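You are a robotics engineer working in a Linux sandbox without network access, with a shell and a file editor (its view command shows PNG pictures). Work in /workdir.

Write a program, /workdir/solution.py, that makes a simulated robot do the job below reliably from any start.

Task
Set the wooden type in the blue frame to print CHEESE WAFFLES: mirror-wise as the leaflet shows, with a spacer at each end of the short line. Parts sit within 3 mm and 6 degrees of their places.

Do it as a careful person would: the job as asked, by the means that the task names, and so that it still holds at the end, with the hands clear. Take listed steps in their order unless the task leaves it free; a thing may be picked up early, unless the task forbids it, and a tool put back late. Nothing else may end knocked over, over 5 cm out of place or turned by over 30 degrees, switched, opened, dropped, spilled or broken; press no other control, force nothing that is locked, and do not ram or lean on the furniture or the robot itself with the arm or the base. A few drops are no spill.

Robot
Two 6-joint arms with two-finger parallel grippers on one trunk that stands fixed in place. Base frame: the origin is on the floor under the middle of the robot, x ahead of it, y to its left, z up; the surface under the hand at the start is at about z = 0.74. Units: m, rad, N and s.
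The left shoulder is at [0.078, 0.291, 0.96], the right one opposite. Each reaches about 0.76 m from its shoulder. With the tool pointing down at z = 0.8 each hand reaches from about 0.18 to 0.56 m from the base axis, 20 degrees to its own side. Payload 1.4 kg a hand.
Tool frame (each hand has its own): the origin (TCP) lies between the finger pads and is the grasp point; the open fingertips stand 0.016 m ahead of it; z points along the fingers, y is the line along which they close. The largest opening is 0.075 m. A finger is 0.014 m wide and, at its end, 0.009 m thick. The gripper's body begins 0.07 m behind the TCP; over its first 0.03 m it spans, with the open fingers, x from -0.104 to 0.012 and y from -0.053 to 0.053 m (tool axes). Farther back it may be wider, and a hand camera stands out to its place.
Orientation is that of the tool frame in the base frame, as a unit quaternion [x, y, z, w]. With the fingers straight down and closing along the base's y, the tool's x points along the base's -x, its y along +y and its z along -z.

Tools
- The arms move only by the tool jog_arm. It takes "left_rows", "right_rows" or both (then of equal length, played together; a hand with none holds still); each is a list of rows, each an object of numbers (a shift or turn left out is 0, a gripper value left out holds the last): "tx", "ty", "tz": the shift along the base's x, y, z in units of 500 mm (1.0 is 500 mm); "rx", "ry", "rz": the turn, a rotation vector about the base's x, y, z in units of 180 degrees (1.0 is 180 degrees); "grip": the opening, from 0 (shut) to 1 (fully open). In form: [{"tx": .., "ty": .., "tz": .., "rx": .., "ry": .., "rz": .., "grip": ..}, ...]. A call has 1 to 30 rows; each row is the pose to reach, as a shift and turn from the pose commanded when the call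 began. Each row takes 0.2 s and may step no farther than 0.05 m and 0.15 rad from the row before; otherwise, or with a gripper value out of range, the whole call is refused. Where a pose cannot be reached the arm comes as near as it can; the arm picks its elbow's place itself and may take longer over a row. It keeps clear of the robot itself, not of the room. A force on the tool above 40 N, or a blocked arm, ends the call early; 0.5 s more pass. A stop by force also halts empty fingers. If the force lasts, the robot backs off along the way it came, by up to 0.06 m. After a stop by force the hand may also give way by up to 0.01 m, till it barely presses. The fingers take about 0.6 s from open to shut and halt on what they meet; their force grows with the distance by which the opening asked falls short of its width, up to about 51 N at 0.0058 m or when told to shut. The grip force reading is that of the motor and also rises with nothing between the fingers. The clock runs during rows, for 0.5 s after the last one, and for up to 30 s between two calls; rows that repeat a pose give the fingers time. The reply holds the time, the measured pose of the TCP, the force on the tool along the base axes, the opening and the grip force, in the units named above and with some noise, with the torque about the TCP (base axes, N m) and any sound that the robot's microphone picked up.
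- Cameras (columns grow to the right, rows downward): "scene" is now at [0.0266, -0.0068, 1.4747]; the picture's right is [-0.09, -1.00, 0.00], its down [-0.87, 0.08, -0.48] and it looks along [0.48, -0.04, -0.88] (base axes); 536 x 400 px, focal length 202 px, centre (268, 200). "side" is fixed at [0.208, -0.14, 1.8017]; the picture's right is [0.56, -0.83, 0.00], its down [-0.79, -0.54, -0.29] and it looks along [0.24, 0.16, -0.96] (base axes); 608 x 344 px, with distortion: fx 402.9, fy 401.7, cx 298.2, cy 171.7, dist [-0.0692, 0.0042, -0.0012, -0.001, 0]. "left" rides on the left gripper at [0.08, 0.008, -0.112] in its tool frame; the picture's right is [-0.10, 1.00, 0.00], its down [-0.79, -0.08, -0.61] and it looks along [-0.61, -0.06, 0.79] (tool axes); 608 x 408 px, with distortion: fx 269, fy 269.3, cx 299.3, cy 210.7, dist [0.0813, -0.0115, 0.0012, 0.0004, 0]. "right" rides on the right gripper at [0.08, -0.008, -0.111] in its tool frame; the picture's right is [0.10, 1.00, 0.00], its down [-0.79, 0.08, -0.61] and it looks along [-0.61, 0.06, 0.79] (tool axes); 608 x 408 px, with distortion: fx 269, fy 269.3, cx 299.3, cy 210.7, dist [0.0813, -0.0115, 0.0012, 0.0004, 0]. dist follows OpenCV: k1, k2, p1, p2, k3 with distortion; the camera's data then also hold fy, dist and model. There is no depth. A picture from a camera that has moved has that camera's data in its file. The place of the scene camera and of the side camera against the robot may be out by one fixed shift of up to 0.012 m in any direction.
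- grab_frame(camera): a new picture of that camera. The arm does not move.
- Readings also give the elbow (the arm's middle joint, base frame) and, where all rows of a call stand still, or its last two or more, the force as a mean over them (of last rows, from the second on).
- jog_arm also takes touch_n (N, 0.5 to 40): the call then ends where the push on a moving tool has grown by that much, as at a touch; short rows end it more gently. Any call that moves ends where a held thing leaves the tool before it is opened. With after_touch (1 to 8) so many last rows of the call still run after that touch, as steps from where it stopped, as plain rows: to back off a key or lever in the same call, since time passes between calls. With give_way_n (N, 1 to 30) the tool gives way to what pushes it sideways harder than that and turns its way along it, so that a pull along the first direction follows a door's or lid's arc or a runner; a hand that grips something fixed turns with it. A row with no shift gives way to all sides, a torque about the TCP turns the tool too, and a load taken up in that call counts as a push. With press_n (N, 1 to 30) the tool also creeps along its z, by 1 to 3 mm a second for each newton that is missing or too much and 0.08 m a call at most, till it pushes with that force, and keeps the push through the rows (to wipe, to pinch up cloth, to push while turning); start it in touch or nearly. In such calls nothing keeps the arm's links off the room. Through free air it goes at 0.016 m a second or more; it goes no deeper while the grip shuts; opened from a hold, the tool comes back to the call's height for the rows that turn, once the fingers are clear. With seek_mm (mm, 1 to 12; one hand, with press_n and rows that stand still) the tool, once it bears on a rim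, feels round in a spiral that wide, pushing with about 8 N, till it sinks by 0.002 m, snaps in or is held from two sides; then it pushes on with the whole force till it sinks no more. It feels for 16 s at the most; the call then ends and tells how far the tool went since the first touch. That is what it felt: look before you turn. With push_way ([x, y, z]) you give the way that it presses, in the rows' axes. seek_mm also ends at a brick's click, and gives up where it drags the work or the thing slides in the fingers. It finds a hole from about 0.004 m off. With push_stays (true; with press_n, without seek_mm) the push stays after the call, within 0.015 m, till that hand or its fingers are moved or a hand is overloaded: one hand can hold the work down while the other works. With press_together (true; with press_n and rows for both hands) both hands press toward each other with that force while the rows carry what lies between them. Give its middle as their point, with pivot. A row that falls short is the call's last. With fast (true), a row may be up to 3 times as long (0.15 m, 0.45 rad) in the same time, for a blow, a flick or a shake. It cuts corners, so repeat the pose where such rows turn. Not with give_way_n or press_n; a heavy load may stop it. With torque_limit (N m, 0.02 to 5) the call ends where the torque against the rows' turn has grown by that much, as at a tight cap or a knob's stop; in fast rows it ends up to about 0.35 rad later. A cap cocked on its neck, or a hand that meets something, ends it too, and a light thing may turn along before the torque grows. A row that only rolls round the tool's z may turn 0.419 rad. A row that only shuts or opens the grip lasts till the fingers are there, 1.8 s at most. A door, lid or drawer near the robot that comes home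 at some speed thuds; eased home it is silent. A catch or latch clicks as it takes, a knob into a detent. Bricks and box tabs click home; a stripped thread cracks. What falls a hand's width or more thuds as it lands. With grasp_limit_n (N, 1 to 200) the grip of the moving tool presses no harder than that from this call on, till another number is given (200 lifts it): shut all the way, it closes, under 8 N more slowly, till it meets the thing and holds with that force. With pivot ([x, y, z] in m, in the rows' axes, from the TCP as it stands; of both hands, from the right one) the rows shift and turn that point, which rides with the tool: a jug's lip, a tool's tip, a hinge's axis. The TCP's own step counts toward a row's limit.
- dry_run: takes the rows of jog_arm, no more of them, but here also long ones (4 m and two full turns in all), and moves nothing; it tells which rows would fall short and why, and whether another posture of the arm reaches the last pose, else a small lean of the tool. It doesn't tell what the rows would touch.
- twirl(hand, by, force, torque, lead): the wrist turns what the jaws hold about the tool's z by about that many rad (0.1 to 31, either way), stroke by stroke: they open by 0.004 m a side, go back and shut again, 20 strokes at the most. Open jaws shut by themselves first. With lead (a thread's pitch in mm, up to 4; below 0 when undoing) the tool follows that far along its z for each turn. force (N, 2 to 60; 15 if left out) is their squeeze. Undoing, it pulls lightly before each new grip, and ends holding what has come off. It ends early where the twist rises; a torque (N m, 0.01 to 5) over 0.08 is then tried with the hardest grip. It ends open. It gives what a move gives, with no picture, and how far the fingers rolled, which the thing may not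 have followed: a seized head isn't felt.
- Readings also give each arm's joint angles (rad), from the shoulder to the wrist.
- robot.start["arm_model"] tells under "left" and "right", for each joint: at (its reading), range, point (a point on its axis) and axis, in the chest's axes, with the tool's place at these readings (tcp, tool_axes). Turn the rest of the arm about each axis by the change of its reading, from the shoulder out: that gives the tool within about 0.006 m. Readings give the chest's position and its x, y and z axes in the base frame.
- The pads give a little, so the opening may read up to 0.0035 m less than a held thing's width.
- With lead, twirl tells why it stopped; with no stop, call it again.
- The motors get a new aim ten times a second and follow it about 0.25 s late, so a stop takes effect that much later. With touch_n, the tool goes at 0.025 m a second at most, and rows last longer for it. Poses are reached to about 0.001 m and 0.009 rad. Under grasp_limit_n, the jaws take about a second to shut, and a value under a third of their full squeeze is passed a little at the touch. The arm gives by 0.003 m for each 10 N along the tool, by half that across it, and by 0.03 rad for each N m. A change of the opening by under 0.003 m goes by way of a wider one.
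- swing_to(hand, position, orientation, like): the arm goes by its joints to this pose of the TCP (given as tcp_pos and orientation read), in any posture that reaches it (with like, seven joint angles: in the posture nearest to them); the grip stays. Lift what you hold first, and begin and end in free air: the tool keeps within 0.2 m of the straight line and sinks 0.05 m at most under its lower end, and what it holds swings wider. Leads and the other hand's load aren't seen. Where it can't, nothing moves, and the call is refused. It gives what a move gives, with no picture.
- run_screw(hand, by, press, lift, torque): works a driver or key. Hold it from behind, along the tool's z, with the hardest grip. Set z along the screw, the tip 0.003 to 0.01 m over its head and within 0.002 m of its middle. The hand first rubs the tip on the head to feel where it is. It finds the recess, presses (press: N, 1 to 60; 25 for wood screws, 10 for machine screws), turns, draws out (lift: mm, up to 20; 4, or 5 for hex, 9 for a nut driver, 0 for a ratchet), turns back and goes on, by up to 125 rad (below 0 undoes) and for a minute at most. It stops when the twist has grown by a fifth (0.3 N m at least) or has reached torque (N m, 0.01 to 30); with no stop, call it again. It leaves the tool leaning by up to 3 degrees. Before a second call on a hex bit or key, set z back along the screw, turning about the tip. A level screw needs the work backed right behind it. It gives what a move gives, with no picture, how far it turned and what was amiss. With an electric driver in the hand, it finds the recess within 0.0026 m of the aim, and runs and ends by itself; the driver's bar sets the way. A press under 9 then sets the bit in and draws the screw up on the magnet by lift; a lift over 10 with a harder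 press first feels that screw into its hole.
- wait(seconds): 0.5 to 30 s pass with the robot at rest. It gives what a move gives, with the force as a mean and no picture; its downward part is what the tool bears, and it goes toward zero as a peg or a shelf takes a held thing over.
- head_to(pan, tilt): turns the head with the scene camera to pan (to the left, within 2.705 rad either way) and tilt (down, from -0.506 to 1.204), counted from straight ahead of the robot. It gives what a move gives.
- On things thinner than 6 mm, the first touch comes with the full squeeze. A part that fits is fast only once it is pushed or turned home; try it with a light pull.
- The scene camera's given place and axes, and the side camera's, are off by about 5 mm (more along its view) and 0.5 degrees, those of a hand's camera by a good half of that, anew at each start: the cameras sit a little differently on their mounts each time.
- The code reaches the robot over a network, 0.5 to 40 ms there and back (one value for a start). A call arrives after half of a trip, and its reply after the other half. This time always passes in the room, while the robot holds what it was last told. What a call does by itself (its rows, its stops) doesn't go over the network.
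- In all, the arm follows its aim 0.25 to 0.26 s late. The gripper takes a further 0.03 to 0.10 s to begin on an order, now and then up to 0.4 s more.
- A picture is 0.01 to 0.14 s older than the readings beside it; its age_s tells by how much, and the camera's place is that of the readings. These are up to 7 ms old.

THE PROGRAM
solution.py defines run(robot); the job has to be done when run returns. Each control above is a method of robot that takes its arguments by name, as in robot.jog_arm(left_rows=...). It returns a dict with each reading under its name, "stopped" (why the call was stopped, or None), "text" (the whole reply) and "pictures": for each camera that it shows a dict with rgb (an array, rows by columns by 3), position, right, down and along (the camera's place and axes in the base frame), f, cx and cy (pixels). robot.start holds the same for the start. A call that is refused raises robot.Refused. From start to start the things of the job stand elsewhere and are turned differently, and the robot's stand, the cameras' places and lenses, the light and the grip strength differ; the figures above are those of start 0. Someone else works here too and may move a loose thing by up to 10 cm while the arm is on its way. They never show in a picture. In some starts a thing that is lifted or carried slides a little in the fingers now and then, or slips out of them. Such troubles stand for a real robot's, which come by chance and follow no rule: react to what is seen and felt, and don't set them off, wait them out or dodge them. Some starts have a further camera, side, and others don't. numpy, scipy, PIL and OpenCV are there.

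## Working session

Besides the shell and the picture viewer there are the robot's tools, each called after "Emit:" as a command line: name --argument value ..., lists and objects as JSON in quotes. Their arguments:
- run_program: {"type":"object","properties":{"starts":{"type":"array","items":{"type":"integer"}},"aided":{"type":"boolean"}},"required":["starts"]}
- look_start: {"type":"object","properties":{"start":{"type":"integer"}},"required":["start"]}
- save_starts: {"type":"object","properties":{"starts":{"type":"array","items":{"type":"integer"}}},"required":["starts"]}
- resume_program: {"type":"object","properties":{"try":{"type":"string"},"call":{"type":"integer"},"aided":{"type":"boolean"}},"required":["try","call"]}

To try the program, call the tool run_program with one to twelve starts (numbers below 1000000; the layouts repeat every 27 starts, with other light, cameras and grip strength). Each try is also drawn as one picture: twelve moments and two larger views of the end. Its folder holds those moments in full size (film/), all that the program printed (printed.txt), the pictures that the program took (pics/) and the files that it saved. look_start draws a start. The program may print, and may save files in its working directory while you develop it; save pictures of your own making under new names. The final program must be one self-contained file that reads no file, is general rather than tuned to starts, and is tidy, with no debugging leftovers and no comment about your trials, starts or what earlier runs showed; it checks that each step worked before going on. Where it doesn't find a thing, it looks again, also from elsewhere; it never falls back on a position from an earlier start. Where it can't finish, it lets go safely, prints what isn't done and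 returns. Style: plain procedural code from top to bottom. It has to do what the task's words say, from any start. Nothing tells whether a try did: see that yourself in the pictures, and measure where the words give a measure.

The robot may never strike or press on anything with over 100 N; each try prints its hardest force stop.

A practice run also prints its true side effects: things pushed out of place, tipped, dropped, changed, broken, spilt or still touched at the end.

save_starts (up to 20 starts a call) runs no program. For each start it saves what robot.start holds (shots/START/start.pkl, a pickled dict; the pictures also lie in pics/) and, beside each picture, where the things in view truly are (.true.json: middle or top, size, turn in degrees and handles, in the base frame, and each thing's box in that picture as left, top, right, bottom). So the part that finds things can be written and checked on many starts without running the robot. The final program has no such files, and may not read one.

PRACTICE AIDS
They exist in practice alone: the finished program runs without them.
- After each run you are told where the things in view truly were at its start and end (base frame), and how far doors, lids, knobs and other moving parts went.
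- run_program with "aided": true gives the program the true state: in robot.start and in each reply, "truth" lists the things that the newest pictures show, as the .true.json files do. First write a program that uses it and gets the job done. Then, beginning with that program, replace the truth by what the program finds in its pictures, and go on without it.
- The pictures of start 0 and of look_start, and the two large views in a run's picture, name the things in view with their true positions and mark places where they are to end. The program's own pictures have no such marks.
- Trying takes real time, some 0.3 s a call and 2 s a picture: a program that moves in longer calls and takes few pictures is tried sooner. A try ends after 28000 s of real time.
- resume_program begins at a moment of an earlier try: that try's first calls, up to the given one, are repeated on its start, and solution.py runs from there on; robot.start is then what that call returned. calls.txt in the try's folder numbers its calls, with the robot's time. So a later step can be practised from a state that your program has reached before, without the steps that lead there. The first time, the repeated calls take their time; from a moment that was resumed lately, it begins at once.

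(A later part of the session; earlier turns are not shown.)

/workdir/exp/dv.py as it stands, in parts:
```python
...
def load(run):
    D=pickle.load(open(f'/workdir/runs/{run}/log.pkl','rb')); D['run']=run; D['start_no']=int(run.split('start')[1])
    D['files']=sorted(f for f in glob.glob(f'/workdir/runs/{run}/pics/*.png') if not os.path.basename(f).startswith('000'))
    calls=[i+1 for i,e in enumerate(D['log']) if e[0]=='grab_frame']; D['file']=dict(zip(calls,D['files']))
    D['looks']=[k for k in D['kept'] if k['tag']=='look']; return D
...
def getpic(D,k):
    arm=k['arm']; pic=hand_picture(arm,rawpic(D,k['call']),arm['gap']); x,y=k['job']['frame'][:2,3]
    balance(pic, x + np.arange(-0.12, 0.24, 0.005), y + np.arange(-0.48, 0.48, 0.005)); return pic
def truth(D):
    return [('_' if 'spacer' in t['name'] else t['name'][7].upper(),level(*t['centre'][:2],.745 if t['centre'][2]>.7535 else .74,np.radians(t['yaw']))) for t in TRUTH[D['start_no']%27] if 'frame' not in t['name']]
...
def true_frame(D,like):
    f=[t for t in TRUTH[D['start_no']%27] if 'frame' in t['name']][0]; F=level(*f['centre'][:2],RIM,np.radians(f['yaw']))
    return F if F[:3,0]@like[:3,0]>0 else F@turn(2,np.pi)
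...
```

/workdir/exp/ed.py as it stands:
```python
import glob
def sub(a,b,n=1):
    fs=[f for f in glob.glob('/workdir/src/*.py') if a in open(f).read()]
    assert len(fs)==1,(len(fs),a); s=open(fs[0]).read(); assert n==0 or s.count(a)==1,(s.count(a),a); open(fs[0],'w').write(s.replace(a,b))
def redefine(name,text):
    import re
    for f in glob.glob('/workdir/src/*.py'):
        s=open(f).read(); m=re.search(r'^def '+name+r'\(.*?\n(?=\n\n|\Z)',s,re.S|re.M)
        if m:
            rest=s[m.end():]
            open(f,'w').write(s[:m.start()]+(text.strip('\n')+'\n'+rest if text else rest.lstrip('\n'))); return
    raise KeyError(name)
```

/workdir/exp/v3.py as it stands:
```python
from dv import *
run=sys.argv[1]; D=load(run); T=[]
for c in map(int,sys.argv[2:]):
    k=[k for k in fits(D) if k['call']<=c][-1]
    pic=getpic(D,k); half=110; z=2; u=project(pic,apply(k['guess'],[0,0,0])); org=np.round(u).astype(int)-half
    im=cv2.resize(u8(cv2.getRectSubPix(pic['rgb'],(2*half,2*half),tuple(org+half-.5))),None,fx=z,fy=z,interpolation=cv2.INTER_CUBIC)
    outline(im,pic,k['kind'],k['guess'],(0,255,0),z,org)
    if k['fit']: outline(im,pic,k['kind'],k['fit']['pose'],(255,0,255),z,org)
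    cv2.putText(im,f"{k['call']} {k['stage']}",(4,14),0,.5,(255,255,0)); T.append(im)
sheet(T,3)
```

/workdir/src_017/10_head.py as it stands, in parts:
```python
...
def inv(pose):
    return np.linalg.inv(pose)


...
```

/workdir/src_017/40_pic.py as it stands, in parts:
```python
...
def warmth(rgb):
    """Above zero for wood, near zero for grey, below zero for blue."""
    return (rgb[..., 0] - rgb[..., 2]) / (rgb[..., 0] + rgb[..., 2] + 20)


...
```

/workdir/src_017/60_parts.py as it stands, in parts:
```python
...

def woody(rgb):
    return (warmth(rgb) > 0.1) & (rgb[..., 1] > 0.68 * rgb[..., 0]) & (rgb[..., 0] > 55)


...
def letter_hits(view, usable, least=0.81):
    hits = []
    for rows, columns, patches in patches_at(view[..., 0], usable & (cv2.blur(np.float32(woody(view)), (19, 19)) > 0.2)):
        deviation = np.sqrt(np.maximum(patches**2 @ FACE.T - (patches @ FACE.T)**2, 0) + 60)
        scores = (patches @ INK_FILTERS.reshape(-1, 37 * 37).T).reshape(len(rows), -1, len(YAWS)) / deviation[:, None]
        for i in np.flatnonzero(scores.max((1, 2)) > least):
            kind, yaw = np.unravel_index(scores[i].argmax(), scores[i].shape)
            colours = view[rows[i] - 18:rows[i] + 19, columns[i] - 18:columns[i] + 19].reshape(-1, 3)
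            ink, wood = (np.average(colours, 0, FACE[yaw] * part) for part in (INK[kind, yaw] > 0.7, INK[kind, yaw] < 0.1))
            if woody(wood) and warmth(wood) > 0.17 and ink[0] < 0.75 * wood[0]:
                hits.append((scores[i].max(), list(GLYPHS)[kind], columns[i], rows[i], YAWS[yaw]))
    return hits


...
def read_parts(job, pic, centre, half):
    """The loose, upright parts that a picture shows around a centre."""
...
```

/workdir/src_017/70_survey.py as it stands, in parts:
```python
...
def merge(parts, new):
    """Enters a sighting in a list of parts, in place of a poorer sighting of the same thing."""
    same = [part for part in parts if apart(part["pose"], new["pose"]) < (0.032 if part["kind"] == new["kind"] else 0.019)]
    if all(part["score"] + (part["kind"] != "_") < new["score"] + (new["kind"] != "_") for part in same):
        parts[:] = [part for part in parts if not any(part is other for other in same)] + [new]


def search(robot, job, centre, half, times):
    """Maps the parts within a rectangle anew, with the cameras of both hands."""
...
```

```bash
cd /workdir; sed -n 120,126p runs/018_start50/notes.txt; sed -n 131,138p runs/018_start50/notes.txt; sed -n 224,234p runs/018_start50/notes.txt; ls runs/018_start50; sed -n 1,3p runs/018_start50/calls.txt | cut -c1-300;  awk 'NR>=246 && NR<=258' runs/018_start50/calls.txt | cut -c1-400; cat exp/devtail.py; cat exp/dv.py
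```

```text
[242 434s] PLAN _ left True 0.4918 [-16.   0.] 0.4918 [0.5212 0.224 ]
[244 437s]   pinpoint 0.78 [-4.  2. -2. -0.]
[246 440s]   pinpoint 0.79 [  0.   2.  -2. -40.]
[247 443s]    settle [ 0.  -0.3 -1.4  0.   3.3 -0.6]
[248 444s]    settle [ 0.6 -0.4 -0.1 -0.5  0.6 -0.6]
[256 454s]   gripped 41.0 [  3.9  -1.  -54.6  -4.8 -24.5  -0.6]
[256 454s] BADGRIP
[265 468s] PLAN _ left True 0.5829 [-24.   0.] 0.5829 [0.5765 0.1659]
[267 471s]   pinpoint 0.77 [-7. -2. -2. 80.]
[269 473s]   pinpoint 0.77 [ 2.  1. -2. -0.]
[270 476s]    settle [ 1.1 -2.1  0.9 -0.3 -0.8 -1.8]
[271 478s]    settle [ 2.4  0.5  0.8  0.8 -7.3 -4.1]
[272 479s]    settle [-1.8 -0.  -0.5  3.8  8.3 -3.1]
[280 488s]   gripped 41.2 [ -0.6  -0.4 -53.9  -2.9 -13.9  -3.1]
[280 488s] BADGRIP
[416 690s] PLAN _ left True 4.2329 [-24.   0.] 0.5829 [0.5842 0.1687]
[418 692s]   pinpoint 0.73 [  1.  -1.  -2. -80.]
[420 695s]   pinpoint 0.66 [-1.  2. -2. 40.]
[421 698s]    settle [ 2.   1.2  5.2  2.3 -6.9  3. ]
[422 699s]    settle [-1.2 -1.3 -0.8 -4.7  0.6 -3.8]
[423 701s]    settle [ 2.5  2.8  2.9 -5.  -2.7  3.9]
[424 702s]    settle [ 1.2  3.3 -0.6 -3.6 -0.2  5.8]
[425 703s]    settle [ 2.3  3.5  1.8 -1.8 -4.4  7. ]
[426 704s]    settle [-2.1  3.5 -2.8  2.5 13.   5. ]
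[427 705s]    settle [ 4.   2.   3.4 -1.6 -3.5  5. ]
[431 710s]   gripped 26.9 [ 4.3  2.   5.3 -2.1 -5.5  5. ]
calls.txt
film
film.png
log.pkl
notes.txt
pics
printed.txt
solution.py
1 1.6 s swing_to
2 3.2 s swing_to
3 4.4 s head_to
246 439.8 s grab_frame
247 442.8 s jog_arm
248 444.3 s jog_arm
249 445.2 s jog_arm
250 447.2 s jog_arm
251 448.1 s jog_arm
252 449.0 s jog_arm
253 450.5 s jog_arm
254 451.3 s swing_to
255 452.8 s swing_to
256 453.5 s jog_arm
257 454.6 s jog_arm
258 458.0 s jog_arm


# ---- development harness
import copy as _copy, pickle as _pickle, time as _time, os as _os, traceback as _tb
np.set_printoptions(precision=4, suppress=True, linewidth=220, legacy='1.25')
_LOG, _KEPT, _CLOCK = [], [], [0, 0.0]
_NOTES = open('notes.txt', 'w')
def note(*a):
    print(f"[{_CLOCK[0]} {_CLOCK[1]:.0f}s]", *[round(float(x), 4) if isinstance(x, (float, np.floating)) else x for x in a], flush=True, file=_NOTES)
def keep(tag, **k):
    if 'pic' in k: k['pic'] = {a: b for a, b in k['pic'].items() if a not in ('rgb', 'free')}
    if 'job' in k: k['job'] = {a: b for a, b in k['job'].items() if a not in ('ground', 'off_trays', 'arms', 'dice')}
    _KEPT.append(dict(_copy.deepcopy(k), tag=tag, call=_CLOCK[0]))
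class _Rec:
    def __init__(s, r): s.r = r; s.start = r.start; s.Refused = r.Refused
    def __getattr__(s, n):
        def f(**k):
            _CLOCK[0] += 1
            try: out = getattr(s.r, n)(**k)
            except s.Refused as e:
                _LOG.append((n, k, str(e))); note('REFUSED', n, e); raise
            _CLOCK[1] = out.get('time_s', _CLOCK[1])
            _LOG.append((n, k, dict({a: b for a, b in out.items() if a != 'text'}, pictures={c: {a: b for a, b in p.items() if a != 'rgb'} for c, p in out.get('pictures', {}).items()})))
            if out.get('stopped'): note('STOPPED', n, out['stopped'])
            return out
        return f
_run = run
def run(robot):
    t = _time.process_time()
    try: _run(_Rec(robot))
    finally:
        note('cpu', _time.process_time() - t)
        if not _os.environ.get('REPLAY'): _pickle.dump(dict(start=robot.start, log=_LOG, kept=_KEPT), open('log.pkl', 'wb'))
import pickle,glob,sys,os,json,time
import numpy as np
np.set_printoptions(precision=2,suppress=True,linewidth=220,legacy='1.25')
def note(*a): pass
def keep(*a,**k): pass
exec(''.join(open(f).read() for f in sorted(glob.glob('/workdir/src/[0-9]*.py'))))
TRUTH=pickle.load(open('/workdir/exp/truth.pkl','rb'))
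def load(run):
    D=pickle.load(open(f'/workdir/runs/{run}/log.pkl','rb')); D['run']=run; D['start_no']=int(run.split('start')[1])
    D['files']=sorted(f for f in glob.glob(f'/workdir/runs/{run}/pics/*.png') if not os.path.basename(f).startswith('000'))
    calls=[i+1 for i,e in enumerate(D['log']) if e[0]=='grab_frame']; D['file']=dict(zip(calls,D['files']))
    D['looks']=[k for k in D['kept'] if k['tag']=='look']; return D
def rawpic(D,call):
    p=list(D['log'][call-1][2]['pictures'].values())[0]; return dict(p,rgb=cv2.imread(D['file'][call])[...,::-1].copy())
def getpic(D,k):
    arm=k['arm']; pic=hand_picture(arm,rawpic(D,k['call']),arm['gap']); x,y=k['job']['frame'][:2,3]
    balance(pic, x + np.arange(-0.12, 0.24, 0.005), y + np.arange(-0.48, 0.48, 0.005)); return pic
def truth(D):
    return [('_' if 'spacer' in t['name'] else t['name'][7].upper(),level(*t['centre'][:2],.745 if t['centre'][2]>.7535 else .74,np.radians(t['yaw']))) for t in TRUTH[D['start_no']%27] if 'frame' not in t['name']]
def u8(a): return np.clip(a,0,255).astype(np.uint8)
def sheet(tiles,n,name='a',scale=1):
    tiles=[u8(t) for t in tiles]; tiles+=[0*tiles[0]]*(-len(tiles)%n)
    im=np.vstack([np.hstack(tiles[i:i+n]) for i in range(0,len(tiles),n)])
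    cv2.imwrite(f'/workdir/view/{name}.png',cv2.resize(im,None,fx=scale,fy=scale,interpolation=cv2.INTER_AREA if scale<1 else cv2.INTER_CUBIC)[...,::-1])
def outline(im,pic,kind,pose,col,z=1,org=(0,0)):
    c=(project(pic,apply(pose,SHAPES[kind]['corners']))-org+.5)*z-.5
    for f in FACES: cv2.polylines(im,[np.round(c[list(f)]*16).astype(np.int32)],True,col,1,cv2.LINE_AA,4)
def fit_tile(D,k,half=70,z=3,draw=True):
    pic=getpic(D,k); P=k['fit']['pose'] if k['fit'] else k['guess']; u=project(pic,apply(P,[0,0,.01])); org=np.round(u).astype(int)-half
    im=cv2.resize(u8(cv2.getRectSubPix(pic['rgb'],(2*half,2*half),tuple(org+half-.5))),None,fx=z,fy=z,interpolation=cv2.INTER_CUBIC)
    if draw: outline(im,pic,k['kind'],P,(0,255,0),z,org)
    cv2.putText(im,str(k['call']),(4,14),0,.5,(255,255,0)); return im
def fits(D): return [k for k in D['kept'] if k['tag']=='fit']
def moves(D):
    """per jog: side, commanded joint rows, motors before/after, call number"""
    cmd={}; mot={n:motor_angles(D['start'],n,s) for n,s in (('left',1),('right',-1))}; out=[]
    for i,(name,k,r) in enumerate(D['log']):
        if isinstance(r,str) or name=='grab_frame': continue
        if name=='swing_to':
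            P=shift(*k['position']); P[:3,:3]=Rotation.from_quat(k['orientation']).as_matrix(); cmd[k['hand']]=P
        if name=='jog_arm':
            n='left' if 'left_rows' in k else 'right'; s=1 if n=='left' else -1
            if cmd.get(n) is not None:
                Ps=[cmd[n]]
                for row in k[n+'_rows']:
                    P=twist([0,0,0]+[row[a]*np.pi for a in ('rx','ry','rz')])@cmd[n]; P[:3,3]=cmd[n][:3,3]+[row[a]*.5 for a in ('tx','ty','tz')]; Ps.append(P)
                cmd[n]=None if r['stopped'] else Ps[-1]
                if not r['stopped']: out.append(dict(call=i+1,side=s,cmd=inverse(s,np.array(Ps)),q0=mot[n],q1=motor_angles(r,n,s),force=np.array(r[n+'_force']),gap=r[n+'_finger_gap']))
        for n,s in (('left',1),('right',-1)):
            if n+'_joint angles' in r: mot[n]=motor_angles(r,n,s)
    return out
I=lambda a,s=1e3:' '.join(f'{x*s:4.1f}' for x in a)
def true_frame(D,like):
    f=[t for t in TRUTH[D['start_no']%27] if 'frame' in t['name']][0]; F=level(*f['centre'][:2],RIM,np.radians(f['yaw']))
    return F if F[:3,0]@like[:3,0]>0 else F@turn(2,np.pi)
def true_rel(D,k):
    """true offset of the part (nearest to the estimate) from its place, and tilt"""
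    T=[t for t in D['log'][k['call']-1][2].get('truth',[]) if 'frame' not in t['name']]
    if not T: return np.zeros(3)*np.nan,0
    F=true_frame(D,k['frame']); h=np.array((0,0,.0117 if k['kind']!='_' else .01))
    e=apply(inv(k['frame'])@k['guess'],h); T=[t for t in T if ('spacer' in t['name'])==(k['kind']=='_')] or T
    t=min(T,key=lambda t:np.linalg.norm(apply(inv(F),t['centre'])-e))
    return apply(inv(F@k['place']['pose']),t['centre'])-h,t['tilt']
```

```bash
cd /workdir/exp; cat > z14.py <<'E'
from dv import *
D=load(sys.argv[1])
for a in sys.argv[2:]:
    c0,c1=map(int,a.split(':'))
    for c in range(c0,c1+1):
        n,k,r=D['log'][c-1]
        if n=='grab_frame':
            print(c,n,[(t['name'],np.round(t['centre'],4),t['yaw'],t['tilt']) for t in r.get('truth',[]) if 'spacer' in t['name']]); continue
        s='left' if 'left_rows' in k or k.get('hand')=='left' else 'right'
        print(c,n,s,len(k.get(s+'_rows',[])),k.get(s+'_rows',[{}])[-1].get('grip'),r['stopped'],r[s+'_finger_gap'],r[s+'_grasp_force'],r[s+'_tcp_pos'],r[s+'_force'])
E
python3 z14.py 018_start50 244:259 267:283 426:432; python3 v3.py 018_start50 244 259 267 283 298 418
```

```text
244 grab_frame [('metal spacer', array([ 0.41, -0.22,  0.76]), 90.0, 0), ('metal spacer', array([0.53, 0.21, 0.75]), -173.0, 0)]
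245 jog_arm left 5 None None 0.051 0.0 [0.516, 0.2282, 0.8439] [7.9, -2.3, -1.0]
246 grab_frame [('metal spacer', array([ 0.41, -0.22,  0.76]), 90.0, 0), ('metal spacer', array([0.53, 0.21, 0.75]), -173.0, 0)]
247 jog_arm left 7 0.68 None 0.051 0.1 [0.5132, 0.2022, 0.7968] [0.3, 0.8, 4.1]
248 jog_arm left 5 None None 0.051 0.0 [0.5138, 0.201, 0.7802] [1.0, -0.3, 3.6]
249 jog_arm left 2 None None 0.051 0.0 [0.5148, 0.2021, 0.7818] [2.3, 0.2, -0.5]
250 jog_arm left 1 0.0 None 0.0 42.6 [0.5147, 0.202, 0.7817] [3.2, -0.9, 0.5]
251 jog_arm left 2 None None 0.0 42.0 [0.5147, 0.202, 0.7817] [1.8, -1.0, -0.4]
252 jog_arm left 1 0.5466666666666667 None 0.041 0.1 [0.5147, 0.202, 0.7817] [2.2, -0.2, 0.0]
253 jog_arm left 5 None None 0.041 0.0 [0.5114, 0.2024, 0.8333] [-0.8, 0.9, -2.3]
254 swing_to right 0 None None 0.0409 0.0 [0.1496, -0.2946, 1.0758] [0.0, -1.3, -5.8]
255 swing_to left 0 None None 0.041 0.1 [0.5113, 0.2023, 0.8326] [-3.6, 1.2, -1.1]
256 jog_arm left 1 None None 0.041 0.0 [0.5113, 0.2022, 0.8327] [-3.0, 1.1, -1.8]
257 jog_arm left 3 None None 0.041 0.1 [0.5143, 0.2021, 0.8352] [7.2, -1.5, -2.3]
258 jog_arm left 4 0.68 None 0.0508 0.0 [0.5184, 0.2018, 0.8402] [9.2, -1.7, -0.9]
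259 grab_frame [('metal spacer', array([ 0.41, -0.22,  0.76]), 90.0, 0), ('metal spacer', array([0.58, 0.14, 0.75]), -174.0, 0)]
267 grab_frame [('metal spacer', array([ 0.41, -0.22,  0.76]), 90.0, 0), ('metal spacer', array([0.58, 0.14, 0.75]), -174.0, 0)]
268 jog_arm left 5 None None 0.0508 0.1 [0.5726, 0.1714, 0.8504] [12.0, -3.4, -0.2]
269 grab_frame [('metal spacer', array([ 0.41, -0.22,  0.76]), 90.0, 0), ('metal spacer', array([0.58, 0.14, 0.75]), -174.0, 0)]
270 jog_arm left 8 0.68 None 0.0508 0.1 [0.5637, 0.1371, 0.798] [0.5, 1.2, 3.3]
271 jog_arm left 5 None None 0.0508 0.1 [0.5619, 0.1338, 0.7812] [0.4, 0.8, 1.9]
272 jog_arm left 3 None None 0.0508 0.0 [0.5677, 0.1379, 0.7851] [-2.4, 0.1, -0.6]
273 jog_arm left 2 None None 0.0508 0.0 [0.5674, 0.136, 0.7855] [2.7, -1.2, -1.4]
274 jog_arm left 1 0.0 None 0.0001 39.8 [0.5675, 0.1364, 0.7855] [1.2, -0.4, -0.3]
275 jog_arm left 2 None None 0.0001 39.7 [0.5675, 0.1364, 0.7856] [0.9, -0.5, -0.5]
276 jog_arm left 1 0.5466666666666667 None 0.0412 0.2 [0.5675, 0.1363, 0.7857] [3.3, -1.8, -0.9]
277 jog_arm left 5 None None 0.0412 0.1 [0.5666, 0.1382, 0.8375] [-0.5, -0.7, -3.4]
278 swing_to right 0 None None 0.0409 0.1 [0.1507, -0.2928, 1.0796] [-0.6, -1.4, -0.6]
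279 swing_to left 0 None None 0.0412 0.0 [0.5649, 0.1367, 0.8361] [-4.4, 1.7, -1.7]
280 jog_arm left 1 None None 0.0412 0.1 [0.5649, 0.1366, 0.8361] [-5.1, 1.4, -1.1]
281 jog_arm left 3 None None 0.0412 0.2 [0.5638, 0.1334, 0.8409] [11.6, -3.7, -0.6]
282 jog_arm left 5 0.68 None 0.0509 0.1 [0.5666, 0.1385, 0.8376] [-14.1, 3.6, -0.2]
283 grab_frame [('metal spacer', array([ 0.41, -0.22,  0.76]), 90.0, 0), ('metal spacer', array([0.58, 0.14, 0.75]), -174.0, 0)]
426 jog_arm left 3 None None 0.0513 0.1 [0.5861, 0.143, 0.7899] [10.7, -3.3, -3.3]
427 jog_arm left 3 None None 0.0513 0.0 [0.5784, 0.1436, 0.7816] [-2.4, -0.5, 2.1]
428 jog_arm left 3 None None 0.0513 0.1 [0.5763, 0.1455, 0.7795] [-12.5, 3.0, 0.9]
429 jog_arm left 2 None None 0.0513 0.0 [0.5774, 0.1432, 0.78] [6.1, -0.9, 0.8]
430 jog_arm left 1 0.0 None 0.0269 37.4 [0.5783, 0.1423, 0.7794] [3.4, -0.3, 0.2]
431 jog_arm left 2 None None 0.0269 36.7 [0.5782, 0.1423, 0.7794] [3.5, -0.2, -0.1]
432 jog_arm left 6 None None 0.0269 36.4 [0.5788, 0.1415, 0.838] [0.8, 0.2, -4.5]
```

View /workdir/view/a.png

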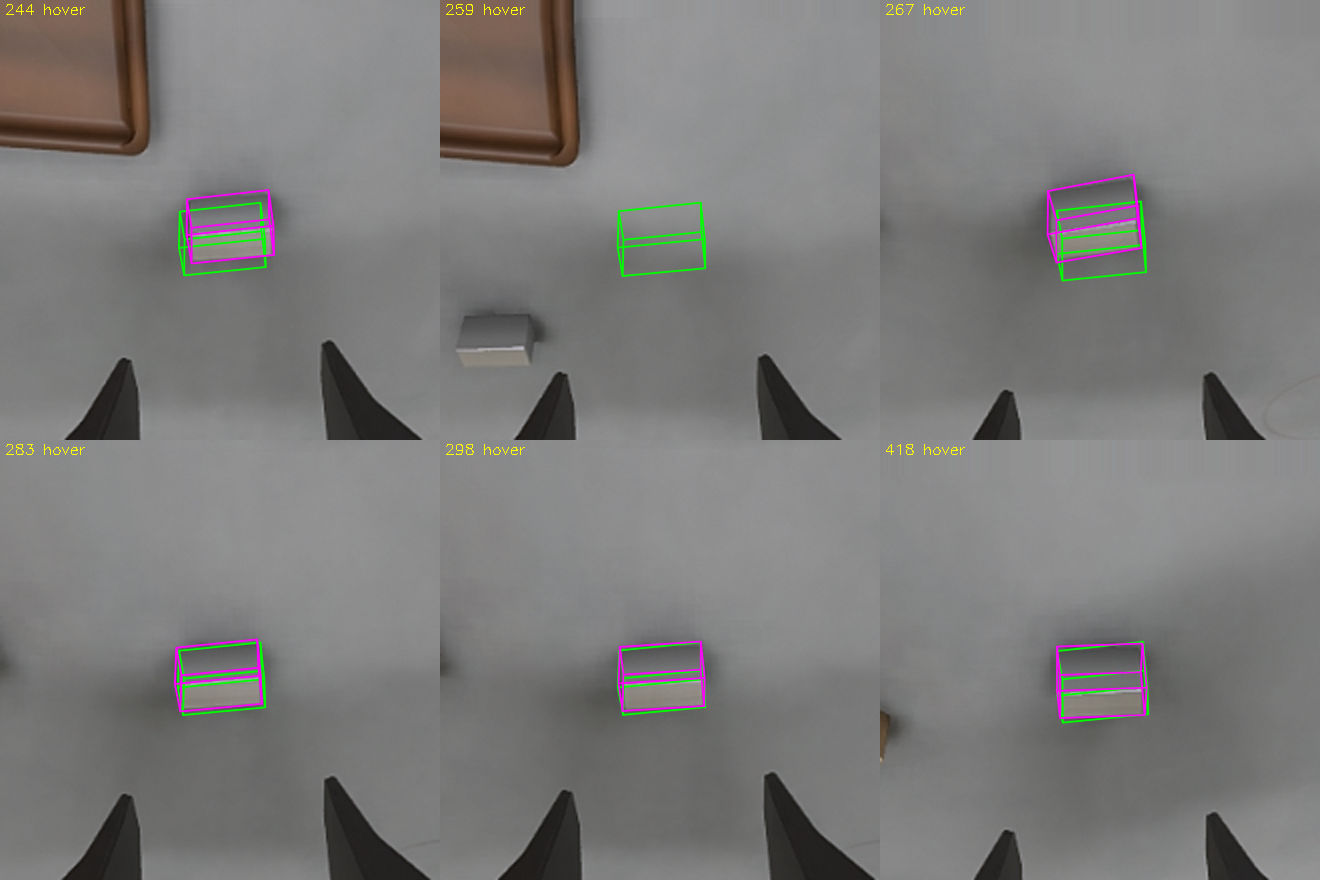

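```bash
cd /workdir; head -6 runs/018_start50/notes.txt | cut -c1-400; sed -n 105,119p runs/018_start50/notes.txt | cut -c1-200; sed -n 232,258p runs/018_start50/notes.txt | cut -c1-200; for r in runs/018_*; do echo $r; grep -E "worst|calibrated" $r/notes.txt | cut -c1-260; done
```

```text
[4 4s] leaflet 0.9379
[4 4s] left 0.485
[37 50s] worst [1.6 4.6 5.  3.7 2.4 3.1 2.1 1.7 1.3 8.1 2.1 3.  2.2 1.4 2.  2.5]
[37 50s] calibrated 16 [ 0.3968 -0.1426  0.762 ] [array([ 36.5,  47. , -34.1,  81.2, -29.9, -28.2]), array([ 38. ,  -8.1,   6.1, -52.7,  14.2, -94. ])]
[68 113s] map _0.96 L0.94 C0.95 S0.94 S0.94 H0.93 P0.92 F0.94 W0.92 E0.91 F0.90 U0.92 E0.89 E0.92 _0.93
[68 113s] PLAN _ right True 0.0 [0. 0.] 0.0 [ 0.3733 -0.3833]
[219 390s] PLAN E left True 1.4814 [-24.   0.] 0.294 [ 0.4443 -0.0145]
[222 399s]   pinpoint 0.85 [-2. -1. -5. -8.]
[223 401s]    settle [ 1.1 -1.6  0.8 -1.   0.7  5.7]
[224 403s]    settle [ 1.  -1.2  0.4 -0.3 -1.6 -0.1]
[227 407s]   gripped 27.1 [ 0.7 -1.1  0.1  0.1 -1.1 -0.1]
[231 412s]   held 0.82 [  2.9  -0.1  -2.5  -8.7   6.3 -17.6]
[231 412s]   frame [  0.5  -3.6  -2.6 -11.4   1.1   9.1]
[232 415s]    edge -7.9 -6.1 5.4
[233 417s]    edge -7.7 -2.4 -7.9
[234 419s]    edge -7.3 -0.7 -7.3
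[235 423s]    edge -6.2 1.7 -10.5
[236 425s]    edge -7.7 0.3 -11.0
[237 428s]    edge 0.1 -0.8 -9.7
[238 430s]    edge -1.1 -0.1 -11.4
[242 434s]   in place E 0.89 -1.8 0.0
[426 704s]    settle [-2.1  3.5 -2.8  2.5 13.   5. ]
[427 705s]    settle [ 4.   2.   3.4 -1.6 -3.5  5. ]
[431 710s]   gripped 26.9 [ 4.3  2.   5.3 -2.1 -5.5  5. ]
[435 715s]   held 0.63 [-4.7  0.3 -0.1  5.5 91.2 30.8]
[435 715s]   frame [-2.6 -1.2 -3.7 -9.9  5.1  5.4]
[436 719s]    edge -0.5 -3.9 4.4
[437 722s]    edge -2.7 -2.1 -2.6
[438 723s]    edge -1.8 0.7 -2.1
[439 728s]    edge -0.8 2.5 -5.0
[440 729s]    edge -2.0 2.2 -6.3
[441 732s]    edge -0.3 0.3 -3.0
[442 734s]    edge -2.4 1.1 -5.4
[446 738s]   in place _ 0.9 -0.7 0.0
[446 738s] PLAN W left False 1.4206 [-32.   0.] 0.485 [ 0.5036 -0.0321]
[448 742s]   pinpoint 0.82 [ 3. -5. -4.  8.]
[449 745s]    settle [ 1.2  0.2 -0.3 -1.5 -1.  -6.8]
[450 746s]    settle [ 2.8 -1.1  2.6 -3.2 -4.  -0. ]
[451 748s]    settle [ 1.7 -0.5  2.9 -3.6 -2.8  1.7]
[452 749s]    settle [-0.  -0.5  0.6 -2.9 -1.9 -0.3]
[455 752s]   gripped 20.7 [ 0.6 -1.   1.3 -4.2 -3.7 -0.3]
[459 760s]   put [  2.3  -0.4   1.8  -2.6 -11.7  -1.5] [0.3985 0.0533 0.745 ]
[462 764s] PLAN W right True 0.0 [0. 0.] 0.0 [0.3959 0.0538]
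[465 772s]   pinpoint 0.82 [ 0.  1.  0. 11.]
[466 773s]    settle [-0.3 -0.1 -0.7 -0.4  0.5 -0.2]
[467 775s]    settle [ 0.1  0.4 -0.1 -0.9  0.9 -0.2]
[470 779s]   gripped 27.0 [ 0.1  0.4 -0.1 -0.9  0.9 -0.2]
[474 784s]   held 0.96 [ -2.5  -0.2  -5.2  12.5 -46.3  -7.1]
runs/018_start30
[37 51s] worst [1.4 2.  1.4 2.  1.9 0.9 2.1 1.  0.8 0.8 1.3 1.4 2.3 2.1 2.1 2.3]
[37 51s] calibrated 16 [ 0.4518 -0.1215  0.762 ] [array([-13.8,  14. , -11.5, -17.7,   0.5,  38.2]), array([-10.6,   0.8,   3.2,  12.3,  26.8, -15.6])]
runs/018_start33
[37 50s] worst [1.3 1.8 2.9 1.7 2.7 1.2 0.9 1.3 0.8 1.  2.7 1.5 1.3]
[37 50s] calibrated 13 [0.3643 0.0373 0.762 ] [array([40.3, 10.9, 12.5, 77.7, -6.5, -2.7]), array([ 38.1,  -3.4,   0.1, -10.2,   9.8, -53. ])]
runs/018_start34
[37 51s] worst [1.6 1.1 1.3 1.7 1.  1.2 0.8 1.3 1.  1.1 1.1 1.2 1.9 0.7 1.  1.5]
[37 51s] calibrated 16 [ 0.3793 -0.0881  0.762 ] [array([-35.2,  -1.9,   5. , -21.9, -17.6,  37.9]), array([-35.7,  -2.3,  15.2,  49.4,   6.3,  33.8])]
runs/018_start38
[37 49s] worst [1.6 1.9 0.9 1.6 1.6 1.  2.2 1.3 1.3 1.2 1.  1.  1.1 1.4 1.9]
[37 49s] calibrated 15 [ 0.3726 -0.1206  0.762 ] [array([-43.6,  -0.7,   3.5,   1.8, -56.2, 106. ]), array([ 0.3,  9. , 16.6, 57.7, 32.2, 19.3])]
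runs/018_start40
[37 52s] worst [1.2 2.1 2.7 2.1 0.6 0.8 1.  1.  1.3 2.  2.1 0.7 2.  2.1 1.3 2. ]
[37 52s] calibrated 16 [0.4388 0.0395 0.762 ] [array([ -0.3,  -6.6,  10.4,   0.1, -14.6, -19.1]), array([-18.7,   5.7,  13. ,   7.4, -34.6, -20.3])]
runs/018_start41
[37 50s] worst [2.8 1.5 1.2 1.1 1.  1.2 1.5 1.1 0.9 1.  0.5 0.9 2.3 1.8 1.1 1. ]
[37 50s] calibrated 16 [ 0.4267 -0.1498  0.762 ] [array([  6.1,  19.6, -11.7,  53.8, -15.9,  37.2]), array([ 16.3,  -4.2,  13.4,  10.5,  16. , -69.7])]
runs/018_start46
[37 53s] worst [0.9 0.7 1.5 1.1 1.  1.4 0.6 1.4 0.7 1.3 0.8 1.7 0.7 1.5 1.1]
[37 53s] calibrated 15 [ 0.4338 -0.1543  0.762 ] [array([ 35.7,   2.1,  20.4,  46.6,  -3.2, -14.3]), array([  9.9,  -9.3,   5.5,   0.2, -26.9,   9. ])]
runs/018_start47
[37 53s] worst [1.5 1.7 1.7 1.6 1.3 1.9 1.4 0.5 0.8 0.8 1.1 1.3 1.2 0.8 2.1 1. ]
[37 53s] calibrated 16 [ 0.4035 -0.0077  0.762 ] [array([15.1,  8.9, -1.1,  7.6, 35. , 28. ]), array([-12.5,   6.7,   3. ,  14. ,   6.6, -14.8])]
runs/018_start48
[37 51s] worst [2.6 1.6 3.3 2.8 1.2 2.6 1.3 1.4 1.7 2.5 3.6 1.9 2.8 1.8 2.1 2.8]
[37 51s] calibrated 16 [ 0.3816 -0.1148  0.762 ] [array([-25.4,  20.2,  -6.9,  43.6, -22.6,   9.9]), array([-23.5,  -0.8,  29.7,  74.1,   6.4, -48.7])]
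runs/018_start50
[37 50s] worst [1.6 4.6 5.  3.7 2.4 3.1 2.1 1.7 1.3 8.1 2.1 3.  2.2 1.4 2.  2.5]
[37 50s] calibrated 16 [ 0.3968 -0.1426  0.762 ] [array([ 36.5,  47. , -34.1,  81.2, -29.9, -28.2]), array([ 38. ,  -8.1,   6.1, -52.7,  14.2, -94. ])]
runs/018_start69
[37 51s] worst [1.5 1.8 1.6 1.1 1.9 1.1 1.4 1.7 2.  1.1 2.4 2.  1.5 4.3 2.5 1.6]
[37 51s] calibrated 16 [ 0.5078 -0.1316  0.762 ] [array([-49.6,   5.9,  -7.1, -47. , -18.5,   4.3]), array([-46.6,  11.6,   0.1,  53.7,  -4.1, -88.4])]
runs/018_start70
[37 52s] worst [1.4 1.3 3.4 1.4 1.1 0.8 0.5 0.9 0.8 1.6 0.8 1.3 1.1 1.3]
[37 52s] calibrated 14 [ 0.3245 -0.0874  0.762 ] [array([38. , 17.7,  1.3, 28.3, 51.7, 22.9]), array([  6.2,  -0.2,   2.3,  -9.9,   0.8, -49.2])]
```

```bash
cd /workdir/exp; cat > z15.py <<'E'
import re,glob,sys,numpy as np
np.set_printoptions(precision=1,suppress=True,linewidth=200)
A=[]
for run in [r for a in sys.argv[1:] for r in sorted(glob.glob(f'/workdir/runs/{a}*'))]:
    Z={'left':[],'right':[]}; S=[]; n=0
    for l in open(run+'/notes.txt'):
        m=re.search(r'PLAN (\S) (\w+)',l)
        if m: kind,arm=m[1],m[2]; n=0
        m=re.search(r'pinpoint (\S+) \[(.*)\]',l)
        if m:
            v=[float(x) for x in m[2].split()]; n+=1
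            if kind!='_' and float(m[1])>.6: Z[arm].append(v[2]); A.append(v[2])
            elif kind=='_' and n==2: S.append((arm[0],v[0],v[1]))
        m=re.search(r'held (\S+) \[(.*)\]',l)
        if m and kind=='_': S.append(('H',float(m[1]),[round(float(x)) for x in m[2].split()][0:5:2]))
    print(run[-11:],'L',' '.join('%d'%z for z in Z['left']),'| R',' '.join('%d'%z for z in Z['right']),'|',*S)
print(np.percentile(A,[0,1,5,25,50,75,95,99,100]))
E
python3 z15.py 017 018 | cut -c1-260
```

```text
017_start29 L -6 -4 -5 -4 -2 -6 -6 -6 | R -5 -5 -6 -5 -4 -2 -2 -4 -5 -6 -5 -4 | ('H', 0.83, [2, -3, 47]) ('H', 0.27, [3, -2, 10]) ('H', 0.03, [6, -2, -106])
017_start45 L -4 -3 -5 -5 -3 -5 -3 -4 -5 | R -4 -4 -5 -4 1 -5 -3 -3 -5 -2 | ('H', 0.67, [-1, 2, -18]) ('H', 0.77, [0, 4, -62])
017_start52 L -5 -8 -3 2 -4 | R -6 -5 -5 -4 -2 -3 -2 2 -3 -5 -4 -4 -1 -3 -2 | ('H', 0.95, [1, 0, -14]) ('H', 0.88, [2, 3, -104])
017_start58 L -5 -4 -4 -4 -4 -4 -4 | R -2 -5 -4 -3 -1 -3 -2 -3 | ('H', 0.9, [1, 2, 20]) ('H', 0.78, [2, 2, -5])
017_start59 L -5 -5 -5 -3 -2 -5 -3 | R -2 -4 -2 -4 -2 -3 -5 -4 -6 -2 | ('H', 0.71, [3, -2, -31]) ('H', 0.69, [0, 1, 62])
017_start63 L -6 -4 2 -4 -5 -4 -4 | R -5 -4 -4 -4 -1 -5 -4 2 -1 -6 -4 -5 -3 -3 | ('H', 0.35, [2, -3, 56]) ('H', 0.8, [4, -1, -79])
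017_start64 L -5 -3 -6 -2 | R 0 -3 -5 -1 -2 -3 0 2 0 -2 -3 -2 -4 -2 -3 -1 -1 | ('H', 0.91, [-3, -6, -30]) ('H', 0.71, [1, -2, 66])
017_start66 L -4 -2 -5 -4 -4 0 3 -6 -1 -4 -4 -2 -2 -4 -1 | R -2 -3 -4 -4 -2 -3 -5 -6 -5 | ('H', 0.89, [-2, -2, 7]) ('H', 0.78, [1, 0, 50])
017_start69 L -5 -7 -1 -3 | R -5 -5 -4 1 -1 -4 0 3 -1 -3 -3 -2 -4 0 -7 -4 -3 -4 -8 -7 -5 -2 -5 | ('H', 0.75, [-2, -2, 51]) ('H', 0.91, [2, 2, 64])
017_start70 L -3 -2 | R -5 -5 -4 -4 -4 | ('H', 0.93, [-1, -3, -24])
017_start76 L -1 3 -2 -5 | R 0 -1 -3 -2 -1 1 -3 -1 -1 -1 -4 -1 -3 -4 -1 -2 | ('H', 0.97, [-2, 0, 52]) ('H', 0.79, [2, -2, 41])
017_start91 L -2 -4 -3 -6 -6 | R -1 -3 -4 -3 -2 -3 -2 -1 1 -3 -1 -3 -4 -4 -1 -2 0 -2 | ('H', 0.68, [-1, -5, -98]) ('H', 0.87, [-2, 0, 91]) ('H', 0.91, [-3, 0, 92]) ('H', 0.89, [-3, 1, 82])
018_start30 L -3 -2 -3 -1 | R -3 -2 0 2 -2 -4 -4 3 3 1 -3 -6 -4 -5 -2 -6 -2 -3 -1 | ('r', 0.0, -0.0) ('H', 0.95, [3, -2, -11]) ('l', -2.0, 1.0) ('H', 0.78, [1, -2, 76])
018_start33 L -5 -4 -5 -3 -6 -4 -5 | R -4 -7 -6 -1 -3 -2 -4 -6 -5 -4 -3 | ('r', -1.0, 0.0) ('H', 0.7, [-2, -2, 36]) ('l', -0.0, -3.0) ('H', 0.82, [0, 0, 36])
018_start34 L -4 -6 -5 -5 -4 -1 -3 -4 | R -2 -5 -3 -2 1 -2 -2 1 -4 -1 0 -1 | ('r', -0.0, 1.0) ('H', 0.85, [0, -1, -36]) ('l', 0.0, 0.0) ('H', 0.73, [1, -1, 77])
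018_start38 L -1 | R -2 -5 -4 -2 -4 -2 0 1 -4 -2 2 -1 -3 0 -4 -4 -2 | ('r', -1.0, 1.0) ('H', 0.93, [-1, 0, -10]) ('l', -2.0, -3.0) ('l', -0.0, -1.0) ('H', 0.79, [-3, 3, 42])
018_start40 L -1 -2 -3 -4 -2 0 -4 -2 -1 -1 -5 -3 -2 -3 -3 -1 | R -6 -6 -2 -4 -5 -5 1 -4 | ('r', 0.0, -1.0) ('H', 0.62, [-2, -4, -4]) ('l', -0.0, 0.0) ('l', -1.0, 0.0) ('H', 0.36, [0, 1, 94])
018_start41 L -6 -6 -2 -5 -7 | R -2 -4 -2 -3 -2 -4 -1 0 -4 -2 -5 -3 -3 -4 -3 -5 0 | ('r', -1.0, -1.0) ('H', 0.93, [1, 0, -13]) ('r', 1.0, 0.0) ('r', -0.0, -1.0) ('H', 0.87, [1, 1, -138])
018_start46 L -3 -7 -2 | R -3 -3 -4 -3 -2 -1 -2 -3 -5 0 2 -3 -2 1 | ('r', -1.0, -1.0) ('H', 0.97, [2, -1, -14]) ('l', 1.0, 0.0) ('r', -1.0, 0.0) ('H', 0.84, [0, 2, 101])
018_start47 L -2 0 -3 -2 -2 -5 -7 -4 | R -5 -7 -4 -4 -2 -5 -5 -4 -4 -5 -5 | ('r', -0.0, -1.0) ('H', 0.71, [0, 0, 25]) ('l', 1.0, -1.0) ('H', 0.67, [2, -1, 54])
018_start48 L 0 -1 -4 | R 4 -3 -4 2 -3 -2 -2 5 6 -3 -3 -3 2 -6 -2 -4 -6 | ('r', -1.0, -1.0) ('H', 0.74, [-1, -3, -5]) ('l', -1.0, 1.0) ('H', 0.7, [-4, 2, 71])
018_start50 L -5 -4 0 -6 -1 | R -1 -6 -3 -1 -1 -3 0 0 0 -4 -5 1 -2 -3 -1 -3 | ('r', -1.0, -1.0) ('H', 0.96, [0, 0, -8]) ('l', 0.0, 2.0) ('l', 2.0, 1.0) ('l', 1.0, 3.0) ('l', 0.0, 3.0) ('l', -2.0, -3.0) ('l', 1.0, 2.0) ('l', -8.0, -2.0) ('l', 0.0, 3.0) ('l', 4.
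018_start69 L -6 -6 -2 -2 | R -4 -5 -2 2 0 -3 1 -1 2 -3 -5 -4 -5 -3 -6 -5 -4 -6 -5 | ('r', 0.0, 0.0) ('H', 0.56, [0, -1, 38]) ('l', -4.0, 1.0) ('r', 1.0, -1.0) ('H', 0.88, [2, 3, 34]) ('H', 0.88, [2, 3, 41])
018_start70 L -6 -3 -4 -3 -7 | R -2 -3 -5 -4 -4 -3 -2 -4 -5 1 -2 -4 -2 -4 -3 | ('l', 0.0, 1.0) ('r', -1.0, 2.0) ('H', 0.91, [-1, -2, -5]) ('r', -0.0, 0.0) ('r', -1.0, 0.0) ('r', -1.0, 1.0) ('H', 0.83, [1, -1, -106]) ('H', 0.87, [-1, -3, -59])
[-8. -7. -6. -4. -3. -2.  1.  3.  6.]
```

```bash
cd /workdir; PYTHONPATH=exp python3 - <<'E'
from ed import *
sub('''def woody(rgb):
    return (warmth(rgb) > 0.1) & (rgb[..., 1] > 0.68 * rgb[..., 0]) & (rgb[..., 0] > 55)
''','''def woody(rgb):
    return (warmth(rgb) > 0.04) & (rgb[..., 1] > 0.68 * rgb[..., 0]) & (rgb[..., 0] > 55)
''')
sub('''            if woody(wood) and warmth(wood) > 0.17 and ink[0] < 0.75 * wood[0]:
''','''            yellow = (wood[1] - wood[2]) / (wood[1] + wood[2] + 20)
            if woody(wood) and yellow > np.interp(scores[i].max(), (0.86, 0.9), (0.075, 0.02)) and ink[0] < 0.75 * wood[0]:
''')
E
grep -n "woody" src/*.py; cd exp; python3 v4.py 018_start46 .341 .232 55 70; cat sm.py | head -40
```

```text
src/60_parts.py:77:def woody(rgb):
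src/60_parts.py:93:    for rows, columns, patches in patches_at(view[..., 0], usable & (cv2.blur(np.float32(woody(view)), (19, 19)) > 0.2)):
src/60_parts.py:101:            if woody(wood) and yellow > np.interp(scores[i].max(), (0.86, 0.9), (0.075, 0.02)) and ink[0] < 0.75 * wood[0]:
60 left [('F', 0.89)] [('F', 0.89)] dist 0.21 0.3 free [[1.]] light [177. 160. 129.] dark [59. 50. 37.] True
62 left [('F', 0.91)] [('F', 0.91)] dist 0.06 0.3 free [[1.]] light [177. 163. 135.] dark [84. 75. 68.] True
66 left [] [('F', 0.5)] dist 0.14 0.3 free [[1.]] light [169. 153. 122.] dark [3. 2. 2.] True
68 left [('F', 0.92)] [('F', 0.92)] dist 0.17 0.3 free [[1.]] light [159. 150. 124.] dark [62. 53. 42.] True
"""one line per insertion attempt; -b: only the odd ones"""
from dv import *
import re
args=[a for a in sys.argv[1:] if a[0]!='-']; ALL=[]
for run in [os.path.basename(r) for a in args for r in sorted(glob.glob(f'/workdir/runs/{a}*'))]:
    D=load(run); K=[k for k in D['kept'] if k['tag'] in('fit','in')]
    E=[(int(m[1]),np.array(m[2].split(),float)) for m in (re.match(r'\[(\d+) \d+s\] +edge (.*)',l) for l in open(f'/workdir/runs/{run}/notes.txt')) if m]
    hov=None
    for i,k in enumerate(K):
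        if k.get('stage')=='hover': hov=k
        if k['tag']=='in':
            a=K[i-1]; h=np.array((0,0,.0117 if k['kind']!='_' else .01))
            est=apply(inv(a['frame']@a['place']['pose'])@a['guess'],h)-h; bias=true_rel(D,a)[0]-est
            T=a['arm']['name'][0]; pitch=np.degrees(np.arcsin((inv(a['guess'])@tool_pose(a['arm']))[0,2]))
            e=[v for c,v in E if a['call']<c<=k['call']]
            dz=(hov['fit']['pose'][2,3]-hov['guess'][2,3]) if hov['fit'] else np.nan
            hf=untwist(inv(a['guess'])@a['fit']['pose'])[[0,2,4]] if a['fit'] else np.zeros(3)
            line=f"{run[9:]}:{k['call']} {k['kind']}{T}{pitch:3.0f} w{k['wall']:+d} dz{dz*1e3:3.0f} bias {I(bias)} | z {' '.join(f'{v[2]:.0f}' for v in e)} | y {' '.join(f'{v[1]:.0f}' for v in e)} | x {' '.join(f'{v[0]:.0f}' for v in e)}"
            bad=not k['entered']
            if k['entered'] and i+1<len(K):
                s=K[i+1]; tr,tilt=true_rel(D,s); line+=f" | END {I(tr[:1])} t{tilt}"; bad=tilt>3 or abs(tr[2])>.002
            else: line+=' | OUT'
            ALL.append(dict(bias=bias,dz=dz,e=e,bad=bad,kind=k['kind'],hf=hf,run=run,fz=a['frame'][2,3]-RIM,last=k['place']['last'],end=tr[0] if k['entered'] else np.nan))
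            if bad or '-b' not in sys.argv: print(line)
pickle.dump(ALL,open('/workdir/exp/ins.pkl','wb'))
B=np.array([a['bias'] for a in ALL])*1e3; print(len(ALL),'attempts',sum(a['bad'] for a in ALL),'bad; bias mean',np.nanmean(B,0),'std',np.nanstd(B,0))
```

```bash
cd /workdir/exp; cat > z16.py <<'E'
"""redo the first survey of runs with the current reader"""
from dv import *
import re
for run in [r for a in sys.argv[1:] for r in sorted(glob.glob(f'/workdir/runs/{a}*'))]:
    D=load(os.path.basename(run)); m=[k for k in D['kept'] if k['tag']=='map'][0]
    cal=int(re.search(r'\[(\d+) \d+s\] calibrated',open(run+'/notes.txt').read())[1]); found=[]; t0=time.time(); n=0
    for k in D['looks']:
        if not cal<k['call']<=m['call']: continue
        job=k['job']; n+=1
        for p in read_parts(job,getpic(D,k),job['frame'][:2,3]+(0.07,0),(.26,.52)): merge(found,p)
    E=true_frame(D,job['frame'])@inv(job['frame']); TR=truth(D); used=set(); extra=[]
    for p in found:
        q=(E@p['pose'])[:2,3]; i=min(range(len(TR)),key=lambda i:np.linalg.norm(TR[i][1][:2,3]-q))
        if np.linalg.norm(TR[i][1][:2,3]-q)<.025 and TR[i][0]==p['kind']: used.add(i)
        elif p['kind'] not in 'OPU': extra.append(f"{p['kind']}{p['score']:.2f}")
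    print(D['run'],n,'looks',round((time.time()-t0)/n,1),'s; missing',[TR[i][0] for i in range(len(TR)) if i not in used and TR[i][0] not in 'OPU'],'extra',extra,flush=True)
E
(OMP_NUM_THREADS=1 python3 z16.py 017 > o1.txt 2>&1 &) ; OMP_NUM_THREADS=1 python3 z16.py 018 > o2.txt 2>&1; sleep 20; cat o1.txt o2.txt
```

```text
017_start29 15 looks 1.4 s; missing [] extra []
017_start45 17 looks 1.3 s; missing [] extra ['_0.82']
017_start52 16 looks 1.5 s; missing [] extra []
017_start58 15 looks 1.3 s; missing [] extra []
017_start59 16 looks 1.6 s; missing [] extra ['_0.64']
017_start63 16 looks 1.3 s; missing [] extra ['_0.63', '_0.70']
017_start64 17 looks 1.4 s; missing [] extra []
017_start66 18 looks 1.3 s; missing [] extra []
017_start69 17 looks 1.3 s; missing [] extra []
017_start70 15 looks 1.4 s; missing [] extra ['_0.67']
017_start76 18 looks 1.1 s; missing [] extra []
017_start91 16 looks 0.8 s; missing [] extra ['_0.68']
018_start30 17 looks 1.3 s; missing [] extra ['_0.63']
018_start33 16 looks 1.5 s; missing [] extra []
018_start34 14 looks 1.7 s; missing [] extra []
018_start38 17 looks 1.6 s; missing [] extra []
018_start40 16 looks 1.4 s; missing [] extra []
018_start41 17 looks 1.4 s; missing [] extra ['_0.63']
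018_start46 16 looks 1.3 s; missing [] extra []
018_start47 16 looks 1.4 s; missing [] extra []
018_start48 16 looks 1.5 s; missing [] extra []
018_start50 15 looks 1.4 s; missing [] extra []
018_start69 17 looks 1.0 s; missing [] extra []
018_start70 15 looks 1.1 s; missing [] extra ['_0.67']
```

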